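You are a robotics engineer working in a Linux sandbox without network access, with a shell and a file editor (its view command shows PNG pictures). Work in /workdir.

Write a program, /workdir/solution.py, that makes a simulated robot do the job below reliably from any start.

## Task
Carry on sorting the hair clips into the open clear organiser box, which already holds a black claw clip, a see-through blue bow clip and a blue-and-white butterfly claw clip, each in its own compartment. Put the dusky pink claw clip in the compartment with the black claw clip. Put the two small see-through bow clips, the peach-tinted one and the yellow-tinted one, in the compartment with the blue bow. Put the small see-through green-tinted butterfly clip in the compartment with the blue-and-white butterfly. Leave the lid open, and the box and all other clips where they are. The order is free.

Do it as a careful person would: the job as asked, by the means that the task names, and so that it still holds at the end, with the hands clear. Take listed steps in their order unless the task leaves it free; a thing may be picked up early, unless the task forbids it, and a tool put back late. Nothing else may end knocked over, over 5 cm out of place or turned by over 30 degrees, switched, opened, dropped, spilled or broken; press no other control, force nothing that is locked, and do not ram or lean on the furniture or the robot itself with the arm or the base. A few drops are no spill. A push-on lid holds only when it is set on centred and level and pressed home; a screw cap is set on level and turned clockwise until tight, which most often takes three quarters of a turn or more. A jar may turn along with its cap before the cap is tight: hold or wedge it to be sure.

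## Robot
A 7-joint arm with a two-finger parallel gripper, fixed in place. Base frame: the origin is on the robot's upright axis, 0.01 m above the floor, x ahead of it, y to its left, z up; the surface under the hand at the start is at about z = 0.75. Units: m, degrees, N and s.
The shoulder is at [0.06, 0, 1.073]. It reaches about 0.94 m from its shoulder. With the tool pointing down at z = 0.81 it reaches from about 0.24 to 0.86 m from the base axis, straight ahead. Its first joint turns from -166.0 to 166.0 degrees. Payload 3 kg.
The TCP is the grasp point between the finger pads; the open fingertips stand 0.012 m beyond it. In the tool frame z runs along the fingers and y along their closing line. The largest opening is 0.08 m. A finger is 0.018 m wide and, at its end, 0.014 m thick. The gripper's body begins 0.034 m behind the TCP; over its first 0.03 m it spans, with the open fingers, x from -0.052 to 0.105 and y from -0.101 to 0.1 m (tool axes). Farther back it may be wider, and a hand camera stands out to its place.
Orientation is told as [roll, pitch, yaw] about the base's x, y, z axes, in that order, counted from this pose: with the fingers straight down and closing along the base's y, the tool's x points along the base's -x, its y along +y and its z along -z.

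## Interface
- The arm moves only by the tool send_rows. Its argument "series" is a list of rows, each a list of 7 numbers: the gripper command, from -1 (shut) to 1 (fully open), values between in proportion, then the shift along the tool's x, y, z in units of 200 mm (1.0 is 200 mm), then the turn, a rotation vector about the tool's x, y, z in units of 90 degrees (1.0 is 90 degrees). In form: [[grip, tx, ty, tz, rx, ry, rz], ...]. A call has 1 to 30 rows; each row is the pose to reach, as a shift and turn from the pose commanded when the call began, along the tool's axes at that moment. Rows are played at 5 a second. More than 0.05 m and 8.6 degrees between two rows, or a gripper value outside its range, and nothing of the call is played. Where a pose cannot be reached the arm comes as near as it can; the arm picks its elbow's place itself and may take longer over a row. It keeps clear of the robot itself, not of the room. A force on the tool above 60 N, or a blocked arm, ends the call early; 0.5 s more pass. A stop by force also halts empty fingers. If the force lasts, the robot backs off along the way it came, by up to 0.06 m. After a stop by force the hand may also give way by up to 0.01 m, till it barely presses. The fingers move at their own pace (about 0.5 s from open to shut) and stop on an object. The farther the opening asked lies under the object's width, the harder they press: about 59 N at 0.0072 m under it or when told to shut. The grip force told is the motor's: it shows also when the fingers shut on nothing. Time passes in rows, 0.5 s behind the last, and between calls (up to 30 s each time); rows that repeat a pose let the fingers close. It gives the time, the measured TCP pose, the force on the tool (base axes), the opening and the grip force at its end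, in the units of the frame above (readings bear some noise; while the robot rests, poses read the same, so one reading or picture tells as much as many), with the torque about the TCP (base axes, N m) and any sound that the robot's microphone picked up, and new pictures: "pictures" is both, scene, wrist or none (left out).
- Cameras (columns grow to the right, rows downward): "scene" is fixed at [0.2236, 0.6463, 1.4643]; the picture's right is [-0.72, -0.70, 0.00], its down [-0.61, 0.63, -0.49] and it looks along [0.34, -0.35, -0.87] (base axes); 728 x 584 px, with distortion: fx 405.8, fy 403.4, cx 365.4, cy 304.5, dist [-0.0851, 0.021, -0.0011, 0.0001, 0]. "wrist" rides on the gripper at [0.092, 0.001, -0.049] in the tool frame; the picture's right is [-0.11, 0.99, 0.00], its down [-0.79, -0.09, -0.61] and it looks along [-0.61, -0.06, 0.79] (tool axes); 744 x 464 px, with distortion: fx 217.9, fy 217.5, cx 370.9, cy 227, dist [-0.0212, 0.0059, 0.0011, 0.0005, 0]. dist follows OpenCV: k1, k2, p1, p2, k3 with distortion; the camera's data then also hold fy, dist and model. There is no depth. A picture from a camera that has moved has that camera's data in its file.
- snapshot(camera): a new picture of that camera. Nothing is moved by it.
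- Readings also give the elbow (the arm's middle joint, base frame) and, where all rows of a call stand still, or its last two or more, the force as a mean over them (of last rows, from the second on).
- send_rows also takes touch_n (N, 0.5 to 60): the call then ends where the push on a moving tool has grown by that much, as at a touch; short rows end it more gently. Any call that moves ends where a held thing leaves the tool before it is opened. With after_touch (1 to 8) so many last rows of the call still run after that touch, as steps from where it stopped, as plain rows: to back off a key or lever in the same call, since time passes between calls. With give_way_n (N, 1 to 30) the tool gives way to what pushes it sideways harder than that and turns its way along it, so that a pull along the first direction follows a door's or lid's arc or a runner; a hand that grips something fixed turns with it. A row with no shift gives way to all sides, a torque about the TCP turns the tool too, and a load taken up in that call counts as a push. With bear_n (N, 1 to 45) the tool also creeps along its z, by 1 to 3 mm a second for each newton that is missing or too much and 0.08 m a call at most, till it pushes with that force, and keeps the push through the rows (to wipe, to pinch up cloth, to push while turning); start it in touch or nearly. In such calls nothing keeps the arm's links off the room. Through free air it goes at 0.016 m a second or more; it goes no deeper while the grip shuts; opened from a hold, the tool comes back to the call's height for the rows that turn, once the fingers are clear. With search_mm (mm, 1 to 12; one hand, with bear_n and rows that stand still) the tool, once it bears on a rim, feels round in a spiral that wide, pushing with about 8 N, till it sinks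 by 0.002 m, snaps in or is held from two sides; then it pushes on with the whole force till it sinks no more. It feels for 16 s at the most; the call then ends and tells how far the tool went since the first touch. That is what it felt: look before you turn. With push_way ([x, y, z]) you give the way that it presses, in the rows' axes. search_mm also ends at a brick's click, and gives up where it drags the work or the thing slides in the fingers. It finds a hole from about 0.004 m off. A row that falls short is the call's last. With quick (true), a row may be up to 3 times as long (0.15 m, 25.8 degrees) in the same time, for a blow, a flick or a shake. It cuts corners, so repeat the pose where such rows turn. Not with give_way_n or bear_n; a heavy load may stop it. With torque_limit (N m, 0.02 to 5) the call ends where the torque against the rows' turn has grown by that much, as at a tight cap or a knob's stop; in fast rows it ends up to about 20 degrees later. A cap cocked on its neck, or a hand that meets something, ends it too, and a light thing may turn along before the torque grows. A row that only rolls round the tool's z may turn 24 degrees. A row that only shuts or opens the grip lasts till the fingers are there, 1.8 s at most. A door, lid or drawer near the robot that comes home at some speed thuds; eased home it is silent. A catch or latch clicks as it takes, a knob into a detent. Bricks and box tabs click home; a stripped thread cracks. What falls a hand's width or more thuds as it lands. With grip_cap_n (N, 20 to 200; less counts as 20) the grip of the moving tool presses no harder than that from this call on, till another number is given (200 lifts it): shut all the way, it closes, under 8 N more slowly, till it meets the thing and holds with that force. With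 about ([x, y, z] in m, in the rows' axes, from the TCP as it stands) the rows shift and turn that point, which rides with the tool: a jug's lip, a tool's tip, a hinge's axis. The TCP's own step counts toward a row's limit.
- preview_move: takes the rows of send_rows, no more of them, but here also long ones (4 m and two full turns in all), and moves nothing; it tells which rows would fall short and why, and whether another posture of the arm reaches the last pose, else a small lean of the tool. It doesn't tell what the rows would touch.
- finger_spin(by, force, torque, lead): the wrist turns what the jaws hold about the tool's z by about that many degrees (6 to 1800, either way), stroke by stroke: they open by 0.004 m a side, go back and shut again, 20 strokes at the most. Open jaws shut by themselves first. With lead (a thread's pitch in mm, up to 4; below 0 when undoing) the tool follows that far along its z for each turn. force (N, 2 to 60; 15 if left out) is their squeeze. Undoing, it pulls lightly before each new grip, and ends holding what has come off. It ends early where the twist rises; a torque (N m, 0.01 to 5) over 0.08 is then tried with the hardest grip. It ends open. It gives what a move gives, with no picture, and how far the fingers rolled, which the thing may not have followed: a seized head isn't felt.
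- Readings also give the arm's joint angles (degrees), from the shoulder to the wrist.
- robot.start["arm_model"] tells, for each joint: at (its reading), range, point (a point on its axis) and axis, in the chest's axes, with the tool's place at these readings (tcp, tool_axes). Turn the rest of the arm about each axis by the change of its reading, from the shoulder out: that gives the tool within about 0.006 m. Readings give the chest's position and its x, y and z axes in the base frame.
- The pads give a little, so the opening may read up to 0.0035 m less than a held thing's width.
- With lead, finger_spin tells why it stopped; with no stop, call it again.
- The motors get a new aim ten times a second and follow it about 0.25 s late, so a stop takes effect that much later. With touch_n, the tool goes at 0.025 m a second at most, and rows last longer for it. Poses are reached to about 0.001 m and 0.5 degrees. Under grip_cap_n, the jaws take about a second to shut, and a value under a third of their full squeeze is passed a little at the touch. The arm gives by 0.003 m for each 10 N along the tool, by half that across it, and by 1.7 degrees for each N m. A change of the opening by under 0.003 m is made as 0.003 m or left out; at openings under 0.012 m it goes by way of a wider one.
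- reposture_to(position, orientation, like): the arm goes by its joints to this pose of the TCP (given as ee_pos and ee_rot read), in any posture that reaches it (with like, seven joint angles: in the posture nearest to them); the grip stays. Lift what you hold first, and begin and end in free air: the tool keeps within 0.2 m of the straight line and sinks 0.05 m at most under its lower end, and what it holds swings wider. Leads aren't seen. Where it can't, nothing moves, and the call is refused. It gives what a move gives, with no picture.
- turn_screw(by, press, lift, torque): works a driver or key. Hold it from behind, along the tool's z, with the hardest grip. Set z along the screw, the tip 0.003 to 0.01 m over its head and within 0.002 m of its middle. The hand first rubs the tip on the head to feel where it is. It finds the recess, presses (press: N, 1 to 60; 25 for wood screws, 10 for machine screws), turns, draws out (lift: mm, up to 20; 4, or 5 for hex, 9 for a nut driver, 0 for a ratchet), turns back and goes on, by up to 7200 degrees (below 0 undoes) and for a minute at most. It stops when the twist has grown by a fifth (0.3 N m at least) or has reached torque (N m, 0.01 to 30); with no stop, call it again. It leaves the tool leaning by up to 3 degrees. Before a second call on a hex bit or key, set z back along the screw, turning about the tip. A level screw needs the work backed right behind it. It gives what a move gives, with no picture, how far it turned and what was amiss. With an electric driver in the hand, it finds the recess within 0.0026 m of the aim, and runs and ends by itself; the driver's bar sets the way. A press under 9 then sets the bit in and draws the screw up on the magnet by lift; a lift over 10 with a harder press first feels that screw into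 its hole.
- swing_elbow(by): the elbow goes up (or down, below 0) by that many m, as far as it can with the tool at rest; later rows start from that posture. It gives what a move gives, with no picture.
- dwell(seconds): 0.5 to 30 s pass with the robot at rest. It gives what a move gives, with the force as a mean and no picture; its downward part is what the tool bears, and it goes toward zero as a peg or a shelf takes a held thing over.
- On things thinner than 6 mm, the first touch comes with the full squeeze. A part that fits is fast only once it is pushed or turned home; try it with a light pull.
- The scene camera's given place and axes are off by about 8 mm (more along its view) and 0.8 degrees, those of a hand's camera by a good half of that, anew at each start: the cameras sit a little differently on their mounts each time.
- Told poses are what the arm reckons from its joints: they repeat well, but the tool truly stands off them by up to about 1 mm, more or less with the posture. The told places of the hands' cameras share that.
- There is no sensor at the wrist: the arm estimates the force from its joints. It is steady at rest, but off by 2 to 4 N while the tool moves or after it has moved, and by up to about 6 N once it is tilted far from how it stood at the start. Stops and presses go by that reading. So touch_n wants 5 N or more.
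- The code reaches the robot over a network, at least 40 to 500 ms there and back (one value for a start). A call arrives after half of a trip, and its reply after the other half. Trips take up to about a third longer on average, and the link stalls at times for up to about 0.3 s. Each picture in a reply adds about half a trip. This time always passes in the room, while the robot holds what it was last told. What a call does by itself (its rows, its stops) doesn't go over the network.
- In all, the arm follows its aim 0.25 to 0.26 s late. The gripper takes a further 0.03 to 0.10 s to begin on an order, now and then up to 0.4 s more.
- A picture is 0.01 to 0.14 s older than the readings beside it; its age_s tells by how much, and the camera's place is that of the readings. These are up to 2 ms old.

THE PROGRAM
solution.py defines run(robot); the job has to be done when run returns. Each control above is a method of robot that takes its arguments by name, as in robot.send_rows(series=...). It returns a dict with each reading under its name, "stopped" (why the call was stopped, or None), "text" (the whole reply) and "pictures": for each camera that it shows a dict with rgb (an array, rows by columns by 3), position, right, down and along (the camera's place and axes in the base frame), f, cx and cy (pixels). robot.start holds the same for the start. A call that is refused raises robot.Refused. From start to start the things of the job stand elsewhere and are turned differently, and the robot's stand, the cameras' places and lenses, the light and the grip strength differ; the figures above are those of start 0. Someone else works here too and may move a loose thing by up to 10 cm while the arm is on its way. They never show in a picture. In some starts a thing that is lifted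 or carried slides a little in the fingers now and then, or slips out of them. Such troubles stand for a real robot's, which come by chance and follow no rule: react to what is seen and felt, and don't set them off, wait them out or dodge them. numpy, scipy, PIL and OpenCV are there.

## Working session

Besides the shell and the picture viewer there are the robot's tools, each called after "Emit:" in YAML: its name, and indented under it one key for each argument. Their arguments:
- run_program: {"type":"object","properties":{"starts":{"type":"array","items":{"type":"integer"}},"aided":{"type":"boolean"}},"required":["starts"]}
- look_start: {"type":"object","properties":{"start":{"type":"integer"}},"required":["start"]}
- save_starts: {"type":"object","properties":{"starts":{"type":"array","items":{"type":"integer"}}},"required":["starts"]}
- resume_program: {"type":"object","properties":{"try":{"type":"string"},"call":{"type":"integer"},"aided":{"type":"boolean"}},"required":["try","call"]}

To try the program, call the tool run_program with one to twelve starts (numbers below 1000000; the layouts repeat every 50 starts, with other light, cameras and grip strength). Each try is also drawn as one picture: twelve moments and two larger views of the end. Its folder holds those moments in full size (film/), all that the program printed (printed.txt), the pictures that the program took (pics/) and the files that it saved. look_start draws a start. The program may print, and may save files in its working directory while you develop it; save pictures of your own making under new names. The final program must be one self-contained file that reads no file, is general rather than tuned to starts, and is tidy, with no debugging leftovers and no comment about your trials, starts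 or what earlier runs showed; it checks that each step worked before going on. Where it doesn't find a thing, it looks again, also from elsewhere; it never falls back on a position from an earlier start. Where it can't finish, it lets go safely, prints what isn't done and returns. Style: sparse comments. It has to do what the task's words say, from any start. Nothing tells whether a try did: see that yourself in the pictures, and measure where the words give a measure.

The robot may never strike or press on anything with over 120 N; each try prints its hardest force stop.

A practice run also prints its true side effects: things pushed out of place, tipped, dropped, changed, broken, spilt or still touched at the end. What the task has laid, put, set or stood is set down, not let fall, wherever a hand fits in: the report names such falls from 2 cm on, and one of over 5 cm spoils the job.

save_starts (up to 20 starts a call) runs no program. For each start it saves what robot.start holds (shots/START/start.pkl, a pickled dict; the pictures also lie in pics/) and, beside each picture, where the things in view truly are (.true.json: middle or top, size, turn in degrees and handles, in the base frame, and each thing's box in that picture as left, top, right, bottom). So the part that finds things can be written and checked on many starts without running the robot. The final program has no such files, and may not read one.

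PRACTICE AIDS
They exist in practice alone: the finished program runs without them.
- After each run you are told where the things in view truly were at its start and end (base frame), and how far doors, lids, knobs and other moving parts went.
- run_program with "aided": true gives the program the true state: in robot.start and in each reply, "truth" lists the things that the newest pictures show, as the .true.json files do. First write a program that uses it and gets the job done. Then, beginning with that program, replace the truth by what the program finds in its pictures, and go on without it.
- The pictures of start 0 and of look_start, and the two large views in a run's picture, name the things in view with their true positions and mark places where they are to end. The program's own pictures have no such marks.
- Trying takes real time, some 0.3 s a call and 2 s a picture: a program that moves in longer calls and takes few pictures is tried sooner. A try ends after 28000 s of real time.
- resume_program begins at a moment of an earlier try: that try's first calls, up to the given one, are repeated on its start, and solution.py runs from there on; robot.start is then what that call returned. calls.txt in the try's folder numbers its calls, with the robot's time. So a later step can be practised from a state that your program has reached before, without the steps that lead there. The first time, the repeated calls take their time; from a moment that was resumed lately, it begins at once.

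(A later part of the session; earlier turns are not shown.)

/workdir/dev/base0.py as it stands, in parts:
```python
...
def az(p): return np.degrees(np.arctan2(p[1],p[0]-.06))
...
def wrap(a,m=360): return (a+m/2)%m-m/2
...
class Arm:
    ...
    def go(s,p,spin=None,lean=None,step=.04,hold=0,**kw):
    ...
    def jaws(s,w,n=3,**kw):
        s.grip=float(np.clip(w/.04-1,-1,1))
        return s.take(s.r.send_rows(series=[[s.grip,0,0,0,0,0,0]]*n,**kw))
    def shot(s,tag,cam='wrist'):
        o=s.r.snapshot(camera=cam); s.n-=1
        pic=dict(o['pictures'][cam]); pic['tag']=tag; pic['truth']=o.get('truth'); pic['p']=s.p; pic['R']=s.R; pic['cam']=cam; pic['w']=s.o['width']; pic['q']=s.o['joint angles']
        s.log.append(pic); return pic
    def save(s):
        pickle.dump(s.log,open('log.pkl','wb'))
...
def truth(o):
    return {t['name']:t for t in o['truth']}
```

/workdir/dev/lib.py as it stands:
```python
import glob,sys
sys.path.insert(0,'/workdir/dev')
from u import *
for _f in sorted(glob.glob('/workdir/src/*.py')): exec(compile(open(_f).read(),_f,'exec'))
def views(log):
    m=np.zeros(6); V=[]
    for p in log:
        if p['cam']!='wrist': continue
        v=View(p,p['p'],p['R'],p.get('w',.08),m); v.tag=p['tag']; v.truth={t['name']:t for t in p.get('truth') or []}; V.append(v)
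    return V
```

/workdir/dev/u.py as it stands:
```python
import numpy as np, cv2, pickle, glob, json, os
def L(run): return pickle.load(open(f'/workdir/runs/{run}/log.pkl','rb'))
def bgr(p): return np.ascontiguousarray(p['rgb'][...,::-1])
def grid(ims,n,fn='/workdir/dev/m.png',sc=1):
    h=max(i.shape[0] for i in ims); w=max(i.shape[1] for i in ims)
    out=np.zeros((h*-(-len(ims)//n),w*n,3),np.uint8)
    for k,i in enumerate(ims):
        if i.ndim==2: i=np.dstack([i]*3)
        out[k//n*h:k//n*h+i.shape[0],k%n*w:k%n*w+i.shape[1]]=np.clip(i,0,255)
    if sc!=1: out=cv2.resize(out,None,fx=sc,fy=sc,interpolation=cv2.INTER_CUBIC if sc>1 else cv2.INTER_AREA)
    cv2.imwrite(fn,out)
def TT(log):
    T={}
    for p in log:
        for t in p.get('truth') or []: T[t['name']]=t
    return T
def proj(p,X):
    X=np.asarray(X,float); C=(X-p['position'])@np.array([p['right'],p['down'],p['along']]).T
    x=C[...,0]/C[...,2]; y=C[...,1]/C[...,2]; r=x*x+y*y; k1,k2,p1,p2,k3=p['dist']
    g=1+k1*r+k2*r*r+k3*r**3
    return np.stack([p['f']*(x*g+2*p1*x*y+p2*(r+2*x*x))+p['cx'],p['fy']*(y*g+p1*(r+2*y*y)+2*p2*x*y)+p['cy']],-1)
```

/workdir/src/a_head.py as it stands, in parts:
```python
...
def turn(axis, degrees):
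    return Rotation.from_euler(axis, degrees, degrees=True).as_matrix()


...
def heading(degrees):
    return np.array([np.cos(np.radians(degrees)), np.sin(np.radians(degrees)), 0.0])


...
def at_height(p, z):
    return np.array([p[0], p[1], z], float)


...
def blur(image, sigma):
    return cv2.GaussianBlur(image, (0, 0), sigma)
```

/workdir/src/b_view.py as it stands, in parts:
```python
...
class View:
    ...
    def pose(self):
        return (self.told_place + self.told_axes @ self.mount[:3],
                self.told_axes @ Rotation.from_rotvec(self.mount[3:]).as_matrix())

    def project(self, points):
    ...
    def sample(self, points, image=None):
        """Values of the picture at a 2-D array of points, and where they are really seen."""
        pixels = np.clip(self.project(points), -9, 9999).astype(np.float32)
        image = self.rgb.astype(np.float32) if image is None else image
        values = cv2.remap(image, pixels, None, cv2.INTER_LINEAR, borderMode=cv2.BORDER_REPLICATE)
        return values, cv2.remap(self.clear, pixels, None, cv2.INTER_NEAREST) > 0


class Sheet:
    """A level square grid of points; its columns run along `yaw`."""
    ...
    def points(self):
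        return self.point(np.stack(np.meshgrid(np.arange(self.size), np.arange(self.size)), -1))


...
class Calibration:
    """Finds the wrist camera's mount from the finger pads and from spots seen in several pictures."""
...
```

View /workdir/dev/m.png

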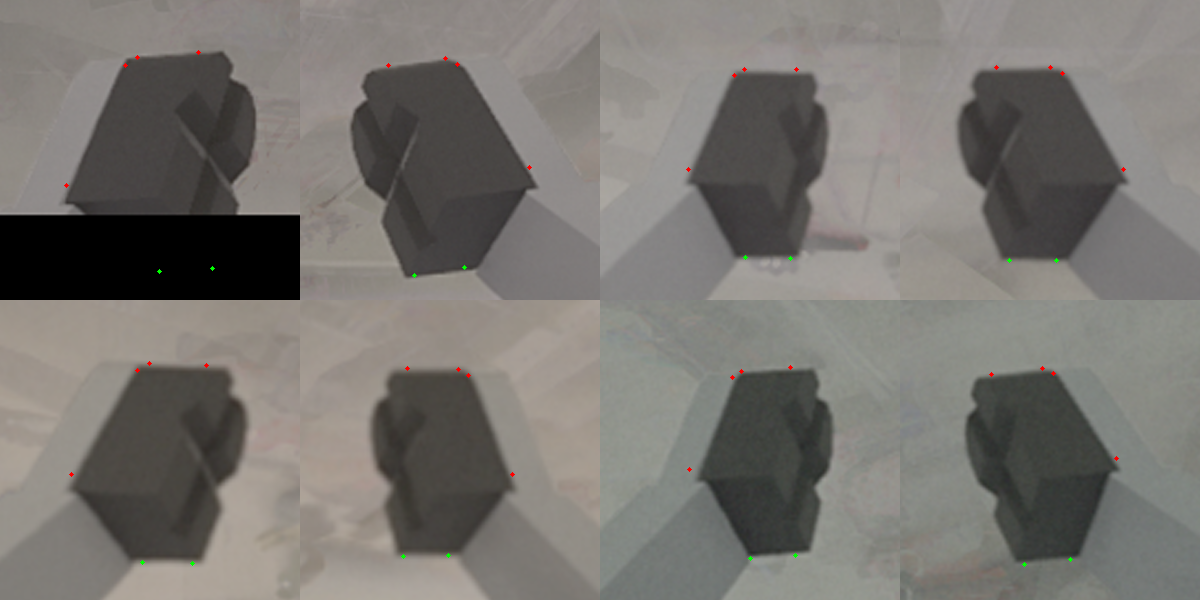

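```bash
cd /workdir/dev; cat > t3.py <<'E'
from lib import *
l=L('004_start4'); T=TT(l); b=T['clear organiser box']; zt=b['foot_top_z'][0]
V=views(l); C=Calibration(V,.76)
def ridge(v):
    g=np.log(v.rgb.mean(-1).astype(np.float32)+8); return np.clip(blur(g,.7)-blur(g,4),-.12,.12)
Rg=[ridge(v) for v in V]
ims=[]
for h in (.003,.045,.050,.054):
    sh=Sheet(at_height(b['centre'],zt+h),.125,.00033,b['yaw']); P=sh.points(); a=0;n=1e-3
    for v,r in zip(V,Rg):
        x,m=v.sample(P,r); a=a+x*m; n=n+m
    ims.append((128+a/n*1500)[sh.half-200:sh.half+200])
# cross sections
U=heading(b['yaw']); W=heading(b['yaw']+90); c=at_height(b['centre'],zt)
for A,B,rng in ((U,W,np.linspace(-.035,.035,15)),(W,U,np.linspace(-.1,.1,41))):
    a=0;n=1e-3
    s,z=np.meshgrid(np.arange(-379,380)*.00033,.07-np.arange(240)*.00033)
    for t in rng:
        P=c+s[...,None]*A+z[...,None]*UP+t*B
        for v,r in zip(V,Rg):
            x,m=v.sample(P,r); a=a+x*m; n=n+m
    ims.append(128+a/n*2000)
grid(ims,2)
E
python3 t3.py
```

```text
(no output)
```

View /workdir/dev/m.png

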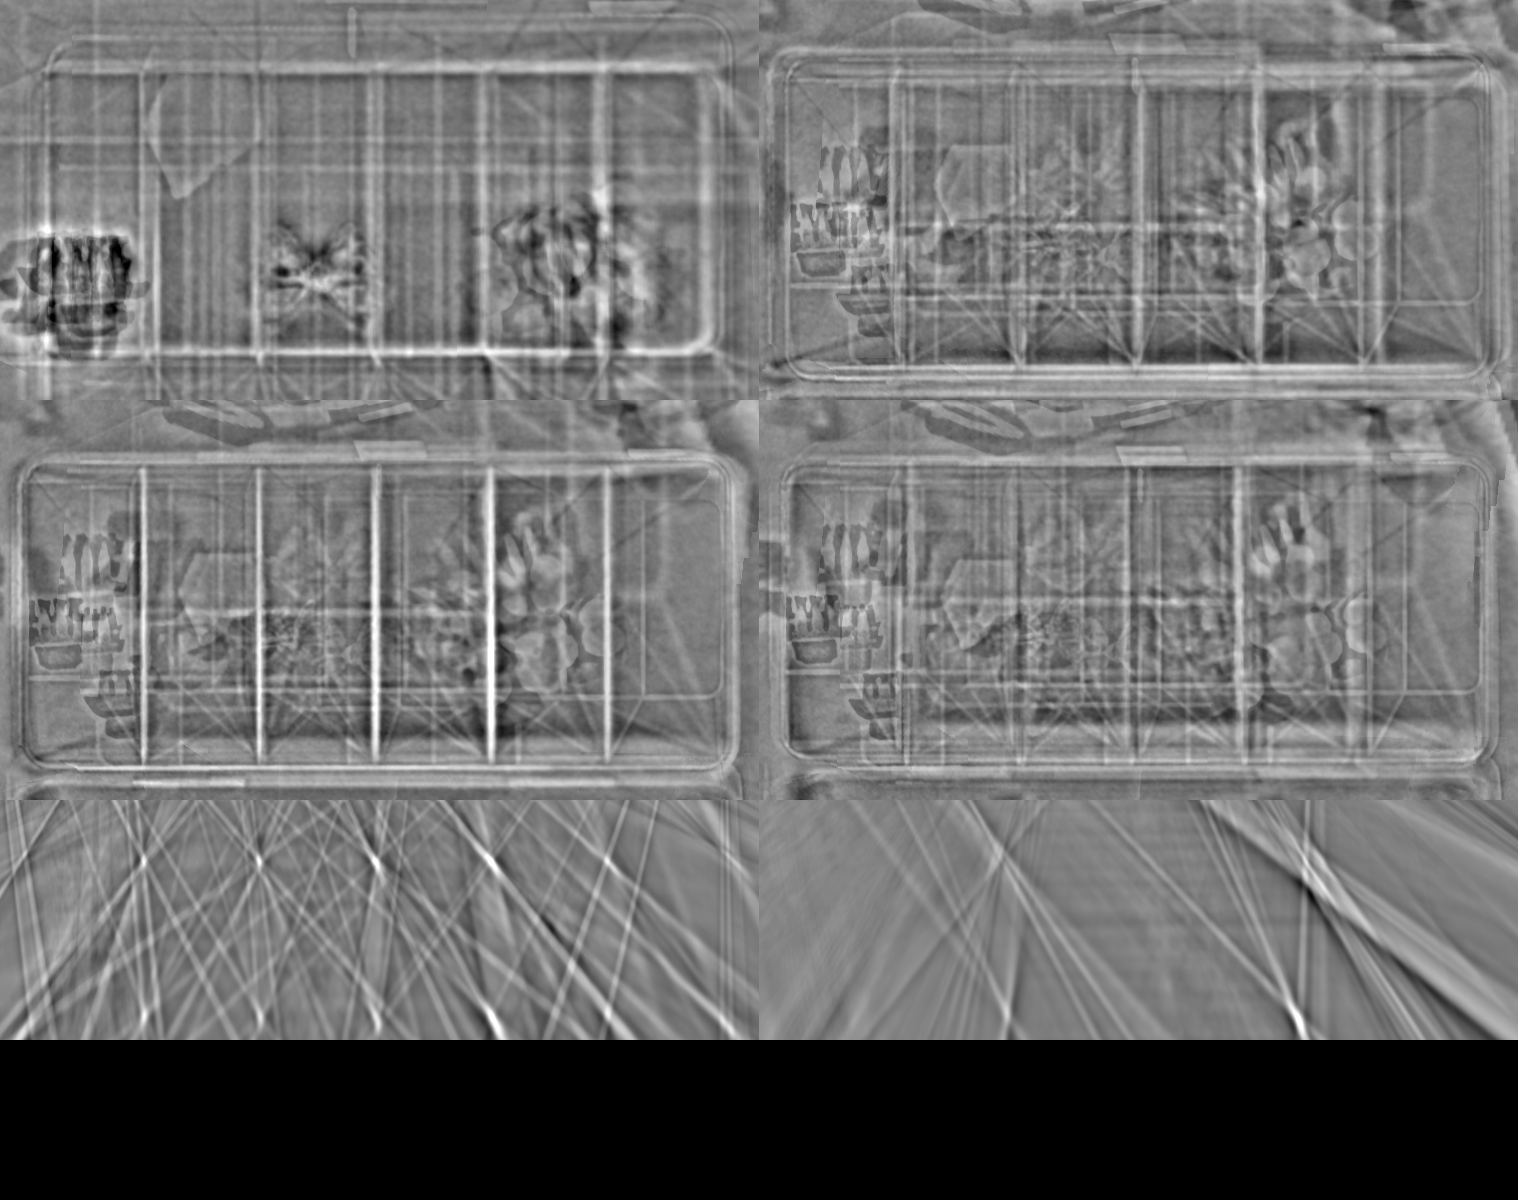

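```bash
cd /workdir/dev; cat > t4.py <<'E'
from lib import *
np.set_printoptions(precision=2,suppress=True,linewidth=170)
def lines(g):
    pitch,ht,hf,wf,lf=g; S=[];K=[]
    for k in range(-2,3):
        for a,b in((-.04,-.012),(-.012,.012),(.012,.04)):
            S.append([[k*pitch,a,ht],[k*pitch,b,ht]]);K.append(0)
        S.append([[k*pitch,-.038,hf],[k*pitch,-.005,hf]]);K.append(1)
    for s in(-1,1):
        for a in np.arange(-.1,.09,.04): S.append([[a,s*wf,hf],[a+.04,s*wf,hf]]);K.append(2)
        S.append([[s*lf,-.035,hf],[s*lf,0,hf]]);K.append(3)
    return np.array(S),np.array(K)
def world(S,b): return S@turn('z',b[3]).T+b[:3]
for run in sys.argv[1:]:
  for freef in (0,1):
    l=L(run); T=TT(l); bt=T['clear organiser box']; zt=bt['foot_top_z'][0]
    V=views(l); C=Calibration(V,.76); m=C.mount; m0=m.copy(); f0=V[0].focal.copy()
    G=[np.log(v.rgb.mean(-1).astype(np.float32)+8) for v in V]
    x=np.r_[bt['centre'][:2],bt['yaw'],.038,.05,0.001,.0465,.109,m,0]; x[:2]+=.003*heading(bt['yaw']+90)[:2]
    def setx(x):
        m[:]=x[8:14]
        for v in V: v.focal=f0*(1+x[14]*freef)
        S,K=lines(x[3:8]); return world(S,np.r_[x[:2],zt,x[2]]),K
    for span in (.004,.003,.002,.002):
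        W,K=setx(x); obs=[]
        for v,g in zip(V,G):
            t=np.linspace(0,1,24)[None,:,None]; P=W[:,:1]+t*(W[:,1:]-W[:,:1]); uv=v.project(P); _,seen=v.sample(P,g)
            d=uv[:,-1]-uv[:,0]; n=d[:,::-1]*[1,-1]/np.linalg.norm(d,axis=1,keepdims=True)
            px=v.focal[0]/((P.mean(1)-v.pose()[0])@v.pose()[1][:,2])
            o=np.arange(-60,61)*.0001
            Q=uv[:,:,None]+n[:,None,None]*(o[None,None,:,None]*px[:,None,None,None])
            prof=ndimage.map_coordinates(g,[Q[...,1],Q[...,0]],order=1,mode='nearest')
            r=np.median(-ndimage.gaussian_filter1d(prof,6,axis=2,order=2)*36,axis=1); r[:,abs(o)>span]=-1
            k=r.argmax(1); ok=seen.all(1)&(r.max(1)>.01)&(abs(o[k])<span-.0002)
            obs.append((ok,v.project(W.mean(1))+n*(o[k]*px)[:,None],n,px))
        def res(x,split=False):
            W,K=setx(x); R=[(((v.project(W.mean(1))-q)*n).sum(1)/px*1e3)[ok] for v,(ok,q,n,px) in zip(V,obs)]
            return R if split else np.r_[np.concatenate(R),x[14]*.01,x[8:14]*.1]
        x=least_squares(res,x,loss='cauchy',f_scale=.3,x_scale='jac').x
    R=res(x,True); v=V[0]
    print(run,'d',(x[:2]-bt['centre'][:2])@np.array([heading(x[2])[:2],heading(x[2]+90)[:2]]).T*1e3,'yaw %.2f'%(x[2]-bt['yaw']),'geom',x[3:8]*1e3,'f%.4f'%x[14],'dm(tool)',v.tool_axes.T@v.told_axes@(m-m0)[:3]*1e3,np.degrees(m-m0)[3:])
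    print('    med',np.array([np.median(abs(r)) for r in R]),'pads px',(v.project(C.pads[0])-C.pads[1]).ravel())
E
python3 t4.py 004_start4 004_start1 004_start7 004_start12
```

```text
004_start4 d [-1.33  4.06] yaw 0.14 geom [ 37.85  38.6  -11.9   47.22 112.34] f0.0000 dm(tool) [-1.42 -0.84 13.07] [-0.02  0.3  -0.14]
    med [0.22 0.09 0.2  0.2  0.19 0.11 0.11 0.12 0.16] pads px [-16.1   33.63  22.91  35.05]
004_start4 d [-1.33  4.01] yaw 0.16 geom [ 37.83  38.62 -11.85  47.16 112.08] f0.0049 dm(tool) [-0.99 -0.87 12.44] [-0.03  0.32 -0.14]
    med [0.2  0.1  0.21 0.21 0.19 0.2  0.15 0.19 0.08] pads px [-15.57  33.09  22.17  34.47]
004_start1 d [-0.12  2.78] yaw 0.35 geom [ 37.59  54.58   3.62  47.18 111.99] f0.0000 dm(tool) [-1.9  -0.15 -2.02] [-0.04  0.12  0.05]
    med [0.19 0.1  0.11 0.1  0.1  0.1  0.21 0.15 0.12] pads px [ 0.63 -6.88 -0.2  -6.74]
004_start1 d [-0.13  2.76] yaw 0.37 geom [ 37.59  54.73   3.8   47.17 112.02] f-0.0009 dm(tool) [-1.99 -0.16 -2.06] [-0.04  0.13  0.04]
    med [0.16 0.09 0.1  0.09 0.07 0.1  0.21 0.13 0.1 ] pads px [ 0.71 -7.17 -0.27 -6.99]
004_start7 d [-0.12  2.43] yaw -0.36 geom [ 37.58  40.73 -10.2   47.18 111.95] f0.0000 dm(tool) [-0.35 -0.59 11.23] [-0.05  0.16  0.1 ]
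    med [0.13 0.15 0.35 0.39 0.31 0.19 0.22 0.22 0.19] pads px [-12.51  28.17  18.45  25.35]
004_start7 d [-0.11  2.49] yaw -0.38 geom [ 37.62  40.01 -10.95  47.18 112.05] f-0.0036 dm(tool) [-0.6  -0.57 12.33] [-0.03  0.14  0.12]
    med [0.09 0.2  0.38 0.41 0.28 0.2  0.2  0.2  0.22] pads px [-13.38  30.45  20.02  27.44]
004_start12 d [0.37 2.86] yaw 0.14 geom [ 37.7   55.98   5.    47.11 111.82] f0.0000 dm(tool) [-1.14  0.11 -4.15] [ 0.12 -0.03  0.14]
    med [0.11 0.12 0.22 0.03 0.1  0.17 0.11 0.3  0.17] pads px [  4.35 -15.99  -6.56 -15.12]
004_start12 d [0.36 2.92] yaw 0.14 geom [ 37.7   55.34   4.39  47.15 111.92] f-0.0027 dm(tool) [-1.35  0.16 -3.15] [ 0.1  -0.02  0.13]
    med [0.13 0.1  0.21 0.1  0.11 0.1  0.1  0.3  0.13] pads px [  2.87 -13.46  -5.19 -12.94]
```

```bash
cd /workdir
cat > dev/ex5.py <<'E'
def run(robot):
    a=Arm(robot,200,600)
    T=truth(robot.start)
    cs=np.array([T[f'organiser box {k} compartment']['top'] for k in('first','third','fifth')])
    U=cs[2]-cs[0]; U/=np.linalg.norm(U); V=np.array([-U[1],U[0],0]); C=cs.mean(0)+.01875*U-.003*Z; yaw=np.degrees(np.arctan2(U[1],U[0]))
    def spin(p,k=0): return wrap(yaw+k-az(p)-60,180)+60
    def touch(tag,u,v,h,k=0):
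        p=C+u*U+v*V+(h+.012)*Z
        a.go(np.r_[p[:2],C[2]+.09],spin(p,k),0); a.go(p+.008*Z); a.go(p-.006*Z,step=.001,touch_n=5)
        print('TOUCH',tag,'%.4f'%(a.p[2]-.012-C[2]),a.o['wrist_force'],a.o['wrist_torque'],a.o['ee_rot']); z=a.p[2]
        a.go(np.r_[p[:2],C[2]+.09]); return z
    a.go(C-.1*V+.2*Z,0,0); a.shot('a'); a.go(C+.13*Z,90,0); a.shot('a'); a.go(C+.13*Z,170,0); a.shot('a'); a.go(C+.13*Z-.03*V,0,0); a.shot('a'); a.go(C+.13*Z,-80,0); a.shot('a')
    a.jaws(.002)
    touch('table',-.03,-.072,.0+.02,90)
    touch('divider',0,-.02,.052,90)
    touch('front',-.06,-.051,.055)
    touch('frontmid',0.018,-.054,.055)
    touch('back',-.06,.053,.057)
    touch('lid',-.0,.075,.057)
    a.jaws(.025)
    z=touch('body',.01875,0,.010)
    for h in (z+.004,z+.012,z+.018):
      T=truth(a.shot('b')); b0=np.array(T['clear organiser box']['centre']); C=np.r_[(b0+.0028*V)[:2],C[2]]
      p=C+.01875*U; p[2]=h; a.go(p+.03*Z); a.go(p,step=.01)
      for v in (-.010,-.016,-.020):
        a.go(p+v*V,step=.002); T=truth(a.shot('b'))
        print('PUSH h %.4f'%(a.p[2]-.012-C[2]),'v %.4f'%((a.p-C)@V),a.o['width'],'moved %.4f'%((T['clear organiser box']['centre']-b0)@V))
      a.go(p-.005*V)
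    a.go(a.p+.08*Z); a.jaws(.002); touch('table',-.2,.0,.0)
    a.save()
E
cat dev/base0.py dev/ex5.py | sed 's/if e>.002 or o\[.stopped.\]: print/if e>.002 and not o["stopped"]: print/' > solution.py
```

```text
(no output)
```

Emit:
run_program:
  starts: [3]
  aided: true

```text
start 3: the program ran to its end; ended at 97 s after 76 calls; force stops 0; side effects: none; picture: runs/008_start3/film.png
truly, at the start (base frame, m): pink claw hair clip middle [0.678, 0.3, 0.761], turned -27.0 degrees; organiser box first compartment top [0.748, 0.238, 0.757], turned -92.0 degrees; peach bow hair clip middle [0.616, 0.243, 0.761], turned -9.0 degrees; organiser box third compartment top [0.746, 0.163, 0.757], turned -92.0 degrees; green butterfly hair clip middle [0.459, 0.206, 0.761], turned 113.0 degrees; organiser box fifth compartment top [0.743, 0.088, 0.757], turned -92.0 degrees; yellow bow hair clip middle [0.493, 0.276, 0.761], turned 133.0 degrees; silver bow hair clip middle [0.517, 0.001, 0.761], turned -19.0 degrees; cream spotted bow hair clip middle [0.526, 0.066, 0.763], turned 2.0 degrees; pink bear hair clip middle [0.551, 0.099, 0.762], turned -87.0 degrees; long pale pink hair clip middle [0.572, 0.08, 0.761], turned 3.0 degrees; lilac flower hair clip middle [0.601, 0.08, 0.767], turned 14.0 degrees; white plush rabbit middle [0.581, -0.094, 0.771]; pink flat hair clip jaw middle [0.611, 0.007, 0.766], turned to -0.0 degrees (shut 0.0, open 26.0); blue star hair clip middle [0.588, 0.106, 0.761], turned -98.0 degrees; pink flat hair clip middle [0.605, 0.011, 0.761], turned 140.0 degrees
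truly, at the end (base frame, m): pink claw hair clip middle [0.678, 0.3, 0.761], turned -27.0 degrees; organiser box first compartment top [0.724, 0.238, 0.757], turned -94.0 degrees; peach bow hair clip middle [0.616, 0.243, 0.761], turned -9.0 degrees; green butterfly hair clip middle [0.459, 0.206, 0.761], turned 113.0 degrees; organiser box fifth compartment top [0.714, 0.088, 0.757], turned -94.0 degrees; yellow bow hair clip middle [0.493, 0.276, 0.761], turned 133.0 degrees; pink claw hair clip jaw middle [0.679, 0.303, 0.774], turned to -0.0 degrees (shut 0.0, open 52.0); black claw hair clip jaw middle [0.747, 0.236, 0.772], turned to -0.0 degrees (shut 0.0, open 52.0); clear shell hair clip middle [0.636, 0.404, 0.761], turned -96.0 degrees; black claw hair clip middle [0.745, 0.237, 0.763], turned -97.0 degrees; clear shell hair clip jaw middle [0.637, 0.407, 0.755], turned to -0.0 degrees (shut 0.0, open 24.0); peach bow hair clip jaw middle [0.616, 0.244, 0.755], turned to -0.0 degrees (shut 0.0, open 24.0); blue bow hair clip middle [0.738, 0.163, 0.77], turned -102.0 degrees; clear organiser box middle [0.714, 0.144, 0.782], turned -94.0 degrees; yellow box handle middle [0.797, 0.138, 0.786], turned to 0.4 degrees (shut 0.0, open 90.0); organiser box lid middle [0.822, 0.137, 0.786], turned to 194.0 degrees (shut 0.0, open 194.0)
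truly, parts that move: pink flat hair clip jaw turns from 0 (shut) to 26 (open) degrees: -0 at the start, -0 to -0 on the way, -0 at the end; frosted flat hair clip jaw turns from 0 (shut) to 26 (open) degrees: -0 at the start, -0 to -0 on the way, -0 at the end; black flat hair clip jaw turns from 0 (shut) to 26 (open) degrees: -0 at the start, -0 to -0 on the way, -0 at the end; blue butterfly claw hair clip jaw turns from 0 (shut) to 52 (open) degrees: -0 at the start, -0 to -0 on the way, -0 at the end; lilac flower hair clip jaw turns from 0 (shut) to 24 (open) degrees: -0 at the start, -0 to -0 on the way, -0 at the end; blue star hair clip jaw turns from 0 (shut) to 24 (open) degrees: -0 at the start, -0 to -0 on the way, -0 at the end; yellow box handle turns from 0 (shut) to 90 (open) degrees: 0.3 at the start, 0.3 to 0.4 on the way, 0.4 at the end; organiser box lid turns from 0 (shut) to 194 (open) degrees: 194 at the start, 194 to 194 on the way, 194 at the end
TOUCH table 0.0127 [-0.4, -0.2, -0.3] [-0.05, -0.26, 0.05] [0.0, -0.2, -1.8]
TOUCH divider 0.0551 [-1.7, -0.3, -1.3] [-0.04, -0.27, 0.16] [-0.3, 0.1, -1.8]
TOUCH front 0.0571 [-1.5, 1.4, 1.0] [-0.23, -0.19, 0.13] [0.1, 0.0, 88.0]
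TOUCH frontmid 0.0571 [-1.4, 0.9, 1.3] [-0.03, -0.15, 0.05] [0.0, 0.0, 88.1]
TOUCH back 0.0573 [-0.9, -1.2, 0.7] [0.07, -0.07, 0.07] [0.1, 0.0, 88.0]
TOUCH lid 0.0511 [-1.7, 1.0, -0.4] [0.07, -0.35, -0.05] [0.1, 0.1, 88.2]
TOUCH body 0.0106 [-0.7, 1.5, -0.4] [-0.21, -0.15, -0.05] [-0.1, -0.4, 88.2]
PUSH h 0.0150 v -0.0091 0.025 moved -0.0010
PUSH h 0.0144 v -0.0170 0.025 moved -0.0080
PUSH h 0.0138 v -0.0197 0.025 moved -0.0110
PUSH h 0.0231 v -0.0088 0.025 moved 0.0000
PUSH h 0.0225 v -0.0162 0.0249 moved -0.0070
PUSH h 0.0229 v -0.0206 0.0249 moved -0.0110
PUSH h 0.0285 v -0.0103 0.025 moved 0.0000
PUSH h 0.0287 v -0.0166 0.025 moved -0.0040
PUSH h 0.0292 v -0.0195 0.0249 moved -0.0070
TOUCH table 0.0023 [-1.9, 0.8, -0.7] [-0.12, -0.46, 0.04] [0.1, 0.0, 87.9]
```

```bash
cd /workdir/dev; cat > t5.py <<'E'
from lib import *
l=L('008_start3')
for p in l:
    T={t['name']:t for t in p['truth']}
    print(p['tag'],[(T[n]['centre'],T[n]['yaw'],T[n]['tilt']) if n in T else None for n in ('clear organiser box','blue bow hair clip','blue butterfly claw hair clip')])
V=views(l); Calibration(V[:5],.755)
ims=[]
for v in [V[i] for i in (1,2,3,4,5,6,8,16)]:
    b=v.truth['clear organiser box']; c=b['centre']-.01875*heading(b['yaw'])+.02*heading(b['yaw']+90)
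    ims.append(v.sample(Sheet(at_height(c,.768),.035,.0002,b['yaw']).points())[0][...,::-1]*1.7)
grid(ims,4)
E
python3 t5.py
```

```text
a [([0.742, 0.144, 0.782], -92.0, 0), None, None]
a [([0.742, 0.144, 0.782], -92.0, 0), ([0.764, 0.163, 0.765], -95.0, 0), ([0.758, 0.086, 0.767], -109.0, 91)]
a [([0.742, 0.144, 0.782], -92.0, 0), ([0.764, 0.163, 0.765], -95.0, 0), ([0.758, 0.086, 0.767], -109.0, 91)]
a [([0.742, 0.144, 0.782], -92.0, 0), ([0.764, 0.163, 0.765], -95.0, 0), ([0.758, 0.086, 0.767], -109.0, 91)]
a [([0.742, 0.144, 0.782], -92.0, 0), ([0.764, 0.163, 0.765], -95.0, 0), ([0.758, 0.086, 0.767], -109.0, 91)]
b [([0.743, 0.145, 0.782], -92.0, 0), ([0.766, 0.164, 0.77], -100.0, 27), ([0.76, 0.087, 0.767], -112.0, 91)]
b [([0.742, 0.144, 0.782], -92.0, 0), ([0.765, 0.164, 0.77], -100.0, 27), ([0.759, 0.087, 0.767], -112.0, 91)]
b [([0.735, 0.145, 0.782], -93.0, 0), ([0.758, 0.164, 0.77], -101.0, 28), ([0.75, 0.087, 0.767], -113.0, 91)]
b [([0.732, 0.145, 0.782], -93.0, 0), ([0.755, 0.164, 0.77], -101.0, 28), ([0.747, 0.086, 0.767], -113.0, 91)]
b [([0.732, 0.145, 0.782], -93.0, 0), ([0.755, 0.164, 0.77], -101.0, 27), ([0.747, 0.086, 0.767], -113.0, 91)]
b [([0.732, 0.145, 0.782], -93.0, 0), ([0.755, 0.164, 0.77], -101.0, 27), ([0.747, 0.086, 0.767], -113.0, 91)]
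b [([0.725, 0.144, 0.782], -93.0, 0), ([0.748, 0.163, 0.77], -102.0, 28), ([0.74, 0.086, 0.767], -113.0, 91)]
b [([0.721, 0.144, 0.782], -94.0, 0), ([0.744, 0.163, 0.77], -102.0, 28), ([0.735, 0.086, 0.767], -114.0, 91)]
b [([0.721, 0.144, 0.782], -94.0, 0), ([0.744, 0.163, 0.77], -102.0, 27), ([0.735, 0.086, 0.767], -114.0, 91)]
b [([0.721, 0.144, 0.782], -94.0, 0), ([0.744, 0.163, 0.77], -102.0, 27), ([0.735, 0.086, 0.767], -114.0, 91)]
b [([0.717, 0.145, 0.782], -94.0, 0), ([0.741, 0.163, 0.77], -103.0, 28), ([0.731, 0.086, 0.767], -114.0, 91)]
b [([0.714, 0.144, 0.782], -94.0, 0), ([0.738, 0.163, 0.77], -102.0, 28), ([0.729, 0.086, 0.767], -114.0, 91)]
```

View /workdir/dev/m.png

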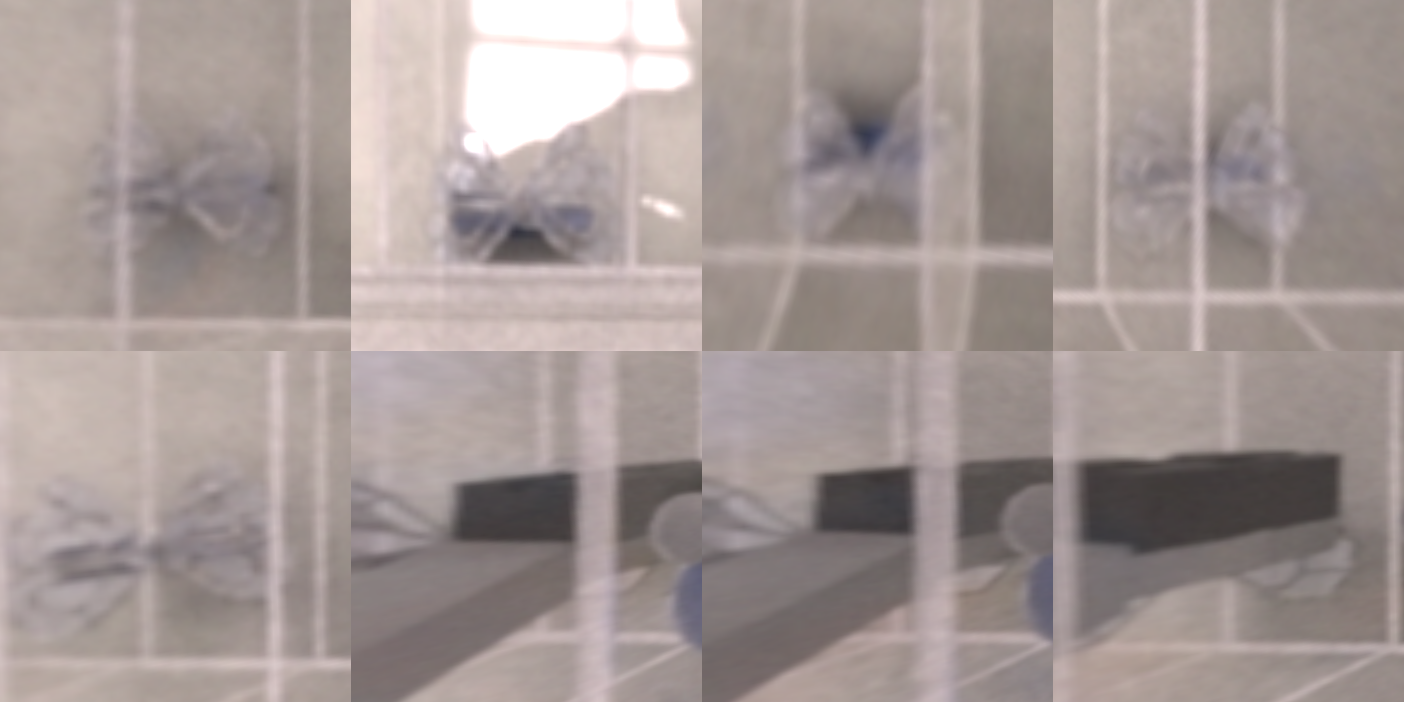

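```bash
cd /workdir
cat > dev/ex6.py <<'E'
def run(robot):
    a=Arm(robot,200,900)
    T=truth(robot.start)
    def frame():
        cs=np.array([T[f'organiser box {k} compartment']['top'] for k in('first','fifth')])
        U=cs[1]-cs[0]; U/=np.linalg.norm(U); V=np.array([-U[1],U[0],0]); C=cs.mean(0)+.01875*U-.003*Z
        return C,U,V,np.degrees(np.arctan2(U[1],U[0]))
    C,U,V,yaw=frame(); ztrue=C[2]
    def state(tag):
        N=truth(a.shot(tag)); T.update(N); s=tag
        for n in('blue bow','black claw','blue butterfly claw','peach bow','yellow bow','green butterfly','pink claw'):
            t=N.get(n+' hair clip')
            if t and abs((t['centre']-C)@U)<.12 and abs((t['centre']-C)@V)<.06: d=t['centre']-C; s+=' | %s %.0f %.0f %.0f y%.0f t%d'%(n[:6],d@U*1e3,d@V*1e3,(t['centre'][2]-ztrue)*1e3,wrap(t['yaw']-yaw),t['tilt'])
        print(s,file=open('state.txt','a'))
    p=C-.2*U+.0*V+.03*Z; 
    p=(np.array(T['peach bow hair clip']['centre'])*[1,1,0]+[0,0,C[2]+.02])-.045*V
    a.jaws(.002); a.go(p+.05*Z,0,0); a.go(p); a.go(p-.015*Z,step=.002,touch_n=5); zt=a.p[2]-.0122; a.go(p+.05*Z)
    for n,k,hg,u,v,h in PLAN:
        t=T[n+' hair clip']; c=np.array(t['centre'])
        if 'claw' in n: c=c+.0015*np.array([-np.sin(np.radians(t['yaw'])),np.cos(np.radians(t['yaw'])),0])
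        c[2]=zt+.012+hg
        spin=wrap(t['yaw']+k-90-az(c)-20,180)+20
        a.grip=.3
        a.go(c+.07*Z,spin,0); a.go(c,step=.02); a.go(c)
        o=a.jaws(0,6,grip_cap_n=20); w=o['width']; a.go(np.r_[c[:2],zt+.095])
        p=C+u*U+v*V; p[2]=zt+.095; sp=wrap(yaw-az(p)-90,180)+90
        a.go(p,sp,0); a.go(p); state(n+' above w%.4f'%a.o['width'])
        if a.o['width']<.01: continue
        p[2]=zt+.012+h
        a.go(p,step=.005,touch_n=5); state('  down %.4f'%(a.p[2]-zt-.012))
        a.jaws(w+.004); state('  open'); a.go(p+.09*Z,step=.02); state('  up')
    a.save()
PLAN=[('peach bow',90,.004,-.01875,-.0065,.019),('yellow bow',90,.004,-.01875,-.010,.029),('green butterfly',90,.004,.05625,-.018,.038),('pink claw',0,.013,-.09375,-.004,.028)]
E
sed -i 's/if e>.002 or o\[.stopped.\]: print/if e>.002 and not o["stopped"]: print/' dev/base0.py
cat dev/base0.py dev/ex6.py > solution.py
```

```text
(no output)
```

Emit:
run_program:
  starts: [3,6,10]
  aided: true

```text
start 3: the program ran to its end; ended at 80 s after 61 calls; force stops 0; side effects: none; picture: runs/009_start3/film.png
truly, at the start (base frame, m): pink claw hair clip middle [0.678, 0.3, 0.761], turned -27.0 degrees; organiser box first compartment top [0.748, 0.238, 0.757], turned -92.0 degrees; peach bow hair clip middle [0.616, 0.243, 0.761], turned -9.0 degrees; organiser box third compartment top [0.746, 0.163, 0.757], turned -92.0 degrees; green butterfly hair clip middle [0.459, 0.206, 0.761], turned 113.0 degrees; organiser box fifth compartment top [0.743, 0.088, 0.757], turned -92.0 degrees; yellow bow hair clip middle [0.493, 0.276, 0.761], turned 133.0 degrees; silver bow hair clip middle [0.517, 0.001, 0.761], turned -19.0 degrees; cream spotted bow hair clip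 middle [0.526, 0.066, 0.763], turned 2.0 degrees; pink bear hair clip middle [0.551, 0.099, 0.762], turned -87.0 degrees; long pale pink hair clip middle [0.572, 0.08, 0.761], turned 3.0 degrees; lilac flower hair clip middle [0.601, 0.08, 0.767], turned 14.0 degrees; white plush rabbit middle [0.581, -0.094, 0.771]; pink flat hair clip jaw middle [0.611, 0.007, 0.766], turned to -0.0 degrees (shut 0.0, open 26.0); blue star hair clip middle [0.588, 0.106, 0.761], turned -98.0 degrees; pink flat hair clip middle [0.605, 0.011, 0.761], turned 140.0 degrees
truly, at the end (base frame, m): pink claw hair clip middle [0.743, 0.237, 0.771], turned -1.0 degrees; organiser box first compartment top [0.744, 0.238, 0.757], turned -92.0 degrees; peach bow hair clip middle [0.721, 0.161, 0.764], turned 82.0 degrees; organiser box third compartment top [0.741, 0.163, 0.757], turned -92.0 degrees; organiser box fifth compartment top [0.739, 0.088, 0.757], turned -92.0 degrees; yellow bow hair clip middle [0.74, 0.165, 0.766], turned 90.0 degrees; pink claw hair clip jaw middle [0.735, 0.241, 0.782], turned to -0.0 degrees (shut 0.0, open 52.0); black claw hair clip jaw middle [0.769, 0.238, 0.772], turned to -0.0 degrees (shut 0.0, open 52.0); black claw hair clip middle [0.767, 0.238, 0.763], turned -95.0 degrees; blue bow hair clip middle [0.761, 0.164, 0.77], turned -101.0 degrees; clear organiser box middle [0.737, 0.145, 0.782], turned -92.0 degrees; yellow box handle middle [0.82, 0.142, 0.786], turned to 0.3 degrees (shut 0.0, open 90.0); organiser box lid middle [0.845, 0.142, 0.786], turned to 194.0 degrees (shut 0.0, open 194.0); blue butterfly claw hair clip jaw middle [0.754, 0.087, 0.781], turned to -0.0 degrees (shut 0.0, open 52.0); frosted flat hair clip jaw middle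 [0.646, 0.134, 0.76], turned to -0.0 degrees (shut 0.0, open 26.0); blue butterfly claw hair clip middle [0.754, 0.087, 0.767], turned -112.0 degrees
truly, parts that move: pink flat hair clip jaw turns from 0 (shut) to 26 (open) degrees: -0 at the start, -0 to -0 on the way, -0 at the end; black flat hair clip jaw turns from 0 (shut) to 26 (open) degrees: -0 at the start, -0 to -0 on the way, -0 at the end; pink claw hair clip jaw turns from 0 (shut) to 52 (open) degrees: -0 at the start, -0 to -0 on the way, -0 at the end; frosted flat hair clip jaw turns from 0 (shut) to 26 (open) degrees: -0 at the start, -0 to -0 on the way, -0 at the end; black claw hair clip jaw turns from 0 (shut) to 52 (open) degrees: -0 at the start, -0 to -0 on the way, -0 at the end; blue butterfly claw hair clip jaw turns from 0 (shut) to 52 (open) degrees: -0 at the start, -0 to -0 on the way, -0 at the end; yellow box handle turns from 0 (shut) to 90 (open) degrees: 0.3 at the start, 0.3 to 0.3 on the way, 0.3 at the end; organiser box lid turns from 0 (shut) to 194 (open) degrees: 194 at the start, 194 to 194 on the way, 194 at the end

start 6: the program ran to its end; ended at 83 s after 55 calls; force stops 0; side effects: green butterfly hair clip was let fall 3 cm into its place; picture: runs/009_start6/film.png
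truly, at the start (base frame, m): pink claw hair clip middle [0.684, 0.231, 0.769], turned -23.0 degrees; organiser box first compartment top [0.744, 0.142, 0.766], turned -91.0 degrees; peach bow hair clip middle [0.506, 0.144, 0.77], turned 81.0 degrees; organiser box third compartment top [0.742, 0.067, 0.766], turned -91.0 degrees; green butterfly hair clip middle [0.72, 0.356, 0.77], turned -57.0 degrees; organiser box fifth compartment top [0.74, -0.008, 0.766], turned -91.0 degrees; yellow bow hair clip middle [0.592, 0.134, 0.77], turned -130.0 degrees; white plush rabbit middle [0.562, -0.162, 0.78]; silver bow hair clip middle [0.545, -0.058, 0.77], turned -58.0 degrees; pink plush hair clip jaw middle [0.654, -0.152, 0.797], turned to -0.0 degrees (shut 0.0, open 24.0); pink plush hair clip middle [0.658, -0.151, 0.793], turned 0.0 degrees; pink flat hair clip jaw middle [0.599, -0.063, 0.775], turned to -0.0 degrees (shut 0.0, open 26.0); pink flat hair clip middle [0.593, -0.067, 0.769], turned -151.0 degrees; blue flat hair clip jaw middle [0.603, -0.07, 0.769], turned to -0.0 degrees (shut 0.0, open 26.0); blue flat hair clip middle [0.598, -0.076, 0.764], turned -129.0 degrees; cream spotted bow hair clip middle [0.52, 0.002, 0.772], turned -4.0 degrees
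truly, at the end (base frame, m): pink claw hair clip middle [0.745, 0.14, 0.781], turned 1.0 degrees; organiser box first compartment top [0.742, 0.142, 0.766], turned -91.0 degrees; peach bow hair clip middle [0.73, 0.065, 0.773], turned 92.0 degrees; organiser box third compartment top [0.74, 0.067, 0.766], turned -91.0 degrees; organiser box fifth compartment top [0.739, -0.008, 0.766], turned -91.0 degrees; yellow bow hair clip middle [0.56, 0.216, 0.77], turned -128.0 degrees; pink claw hair clip jaw middle [0.736, 0.144, 0.791], turned to -0.0 degrees (shut 0.0, open 52.0); black claw hair clip jaw middle [0.769, 0.141, 0.78], turned to -0.0 degrees (shut 0.0, open 52.0); black claw hair clip middle [0.767, 0.141, 0.772], turned -95.0 degrees; blue bow hair clip middle [0.762, 0.068, 0.779], turned -105.0 degrees; blue bow hair clip jaw middle [0.762, 0.07, 0.774], turned to -0.0 degrees (shut 0.0, open 24.0); clear organiser box middle [0.737, 0.048, 0.791], turned -91.0 degrees; peach bow hair clip jaw middle [0.729, 0.065, 0.767], turned to -0.0 degrees (shut 0.0, open 24.0); yellow box handle middle [0.82, 0.046, 0.794], turned to 0.4 degrees (shut 0.0, open 90.0); organiser box lid middle [0.844, 0.046, 0.795], turned to 194.0 degrees (shut 0.0, open 194.0); blue butterfly claw hair clip jaw middle [0.754, -0.009, 0.79], turned to -0.0 degrees (shut 0.0, open 52.0)
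truly, parts that move: pink plush hair clip jaw turns from 0 (shut) to 24 (open) degrees: -0 at the start, -0 to -0 on the way, -0 at the end; pink flat hair clip jaw turns from 0 (shut) to 26 (open) degrees: -0 at the start, -0 to -0 on the way, -0 at the end; blue flat hair clip jaw turns from 0 (shut) to 26 (open) degrees: -0 at the start, -0 to -0 on the way, -0 at the end; black flat hair clip jaw turns from 0 (shut) to 26 (open) degrees: -0 at the start, -0 to -0 on the way, -0 at the end; blue star hair clip jaw turns from 0 (shut) to 24 (open) degrees: -0 at the start, -0 to -0 on the way, -0 at the end; frosted flat hair clip jaw turns from 0 (shut) to 26 (open) degrees: -0 at the start, -0 to -0 on the way, -0 at the end; blue butterfly claw hair clip jaw turns from 0 (shut) to 52 (open) degrees: -0 at the start, -0 to -0 on the way, -0 at the end; yellow box handle turns from 0 (shut) to 90 (open) degrees: 0.3 at the start, 0.3 to 0.4 on the way, 0.4 at the end
short [-0.0013  0.0013  0.0016] None [-9.4, 35.0, 9.8, 101.5, -8.1, 44.1, -84.1]

start 10: the program ran to its end; ended at 72 s after 43 calls; force stops 0; side effects: clip peach was dropped, not set down; peach bow hair clip was let fall 7 cm into its place; green butterfly hair clip was let fall 4 cm into its place; yellow bow hair clip was let fall 3 cm into its place; picture: runs/009_start10/film.png
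truly, at the start (base frame, m): pink claw hair clip middle [0.659, 0.388, 0.764], turned -21.0 degrees; organiser box first compartment top [0.734, 0.274, 0.761], turned -82.0 degrees; peach bow hair clip middle [0.556, 0.377, 0.765], turned 114.0 degrees; organiser box third compartment top [0.745, 0.2, 0.761], turned -82.0 degrees; green butterfly hair clip middle [0.576, 0.557, 0.765], turned 37.0 degrees; organiser box fifth compartment top [0.756, 0.126, 0.761], turned -82.0 degrees; yellow bow hair clip middle [0.487, 0.436, 0.765], turned -61.0 degrees; white plush rabbit middle [0.572, -0.007, 0.775]; pink plush hair clip jaw middle [0.664, 0.006, 0.792], turned to -0.0 degrees (shut 0.0, open 24.0); pink plush hair clip middle [0.668, 0.006, 0.788], turned 1.0 degrees; silver bow hair clip middle [0.474, 0.113, 0.765], turned -40.0 degrees; cotton bud tub lid middle [0.658, -0.383, 0.843], turned -149.0 degrees; pink flat hair clip jaw middle [0.594, 0.088, 0.77], turned to -0.0 degrees (shut 0.0, open 26.0); blue flat hair clip middle [0.587, 0.077, 0.759], turned -157.0 degrees; blue flat hair clip jaw middle [0.594, 0.08, 0.764], turned to -0.0 degrees (shut 0.0, open 26.0); pink plush middle [0.671, 0.016, 0.771]
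truly, at the end (base frame, m): pink claw hair clip middle [0.73, 0.272, 0.775], turned 9.0 degrees; organiser box first compartment top [0.735, 0.275, 0.761], turned -82.0 degrees; peach bow hair clip middle [0.625, 0.369, 0.765], turned -1.0 degrees; organiser box third compartment top [0.745, 0.2, 0.761], turned -82.0 degrees; green butterfly hair clip middle [0.463, 0.554, 0.764], turned 93.0 degrees; organiser box fifth compartment top [0.756, 0.126, 0.761], turned -82.0 degrees; yellow bow hair clip middle [0.481, 0.373, 0.765], turned 83.0 degrees; pink claw hair clip jaw middle [0.722, 0.275, 0.786], turned to -0.0 degrees (shut 0.0, open 52.0); black claw hair clip jaw middle [0.757, 0.278, 0.775], turned to -0.0 degrees (shut 0.0, open 52.0); black claw hair clip middle [0.755, 0.278, 0.767], turned -85.0 degrees; blue bow hair clip middle [0.763, 0.204, 0.774], turned -90.0 degrees; blue bow hair clip jaw middle [0.765, 0.207, 0.768], turned to -0.0 degrees (shut 0.0, open 24.0); clear organiser box middle [0.745, 0.181, 0.786], turned -82.0 degrees; yellow box handle middle [0.827, 0.193, 0.789], turned to 0.4 degrees (shut 0.0, open 90.0); organiser box lid middle [0.851, 0.197, 0.79], turned to 194.0 degrees (shut 0.0, open 194.0); frosted flat hair clip jaw middle [0.639, 0.179, 0.764], turned to -0.0 degrees (shut 0.0, open 26.0)
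truly, parts that move: pink plush hair clip jaw turns from 0 (shut) to 24 (open) degrees: -0 at the start, -0 to -0 on the way, -0 at the end; pink flat hair clip jaw turns from 0 (shut) to 26 (open) degrees: -0 at the start, -0 to -0 on the way, -0 at the end; blue flat hair clip jaw turns from 0 (shut) to 26 (open) degrees: -0 at the start, -0 to -0 on the way, -0 at the end; pink claw hair clip jaw turns from 0 (shut) to 52 (open) degrees: -0 at the start, -0 to -0 on the way, -0 at the end; black flat hair clip jaw turns from 0 (shut) to 26 (open) degrees: -0 at the start, -0 to -0 on the way, -0 at the end; clear shell hair clip jaw turns from 0 (shut) to 24 (open) degrees: -0 at the start, -0 to -0 on the way, -0 at the end; cream spotted bow hair clip jaw turns from 0 (shut) to 24 (open) degrees: -0 at the start, -0 to -0 on the way, -0 at the end; long pale pink hair clip jaw turns from 0 (shut) to 24 (open) degrees: -0 at the start, -0 to -0 on the way, -0 at the end
short [-0.0011 -0.0005 -0.0025] None [18.7, 45.8, 18.1, 85.7, -17.0, 51.2, -26.8]
```

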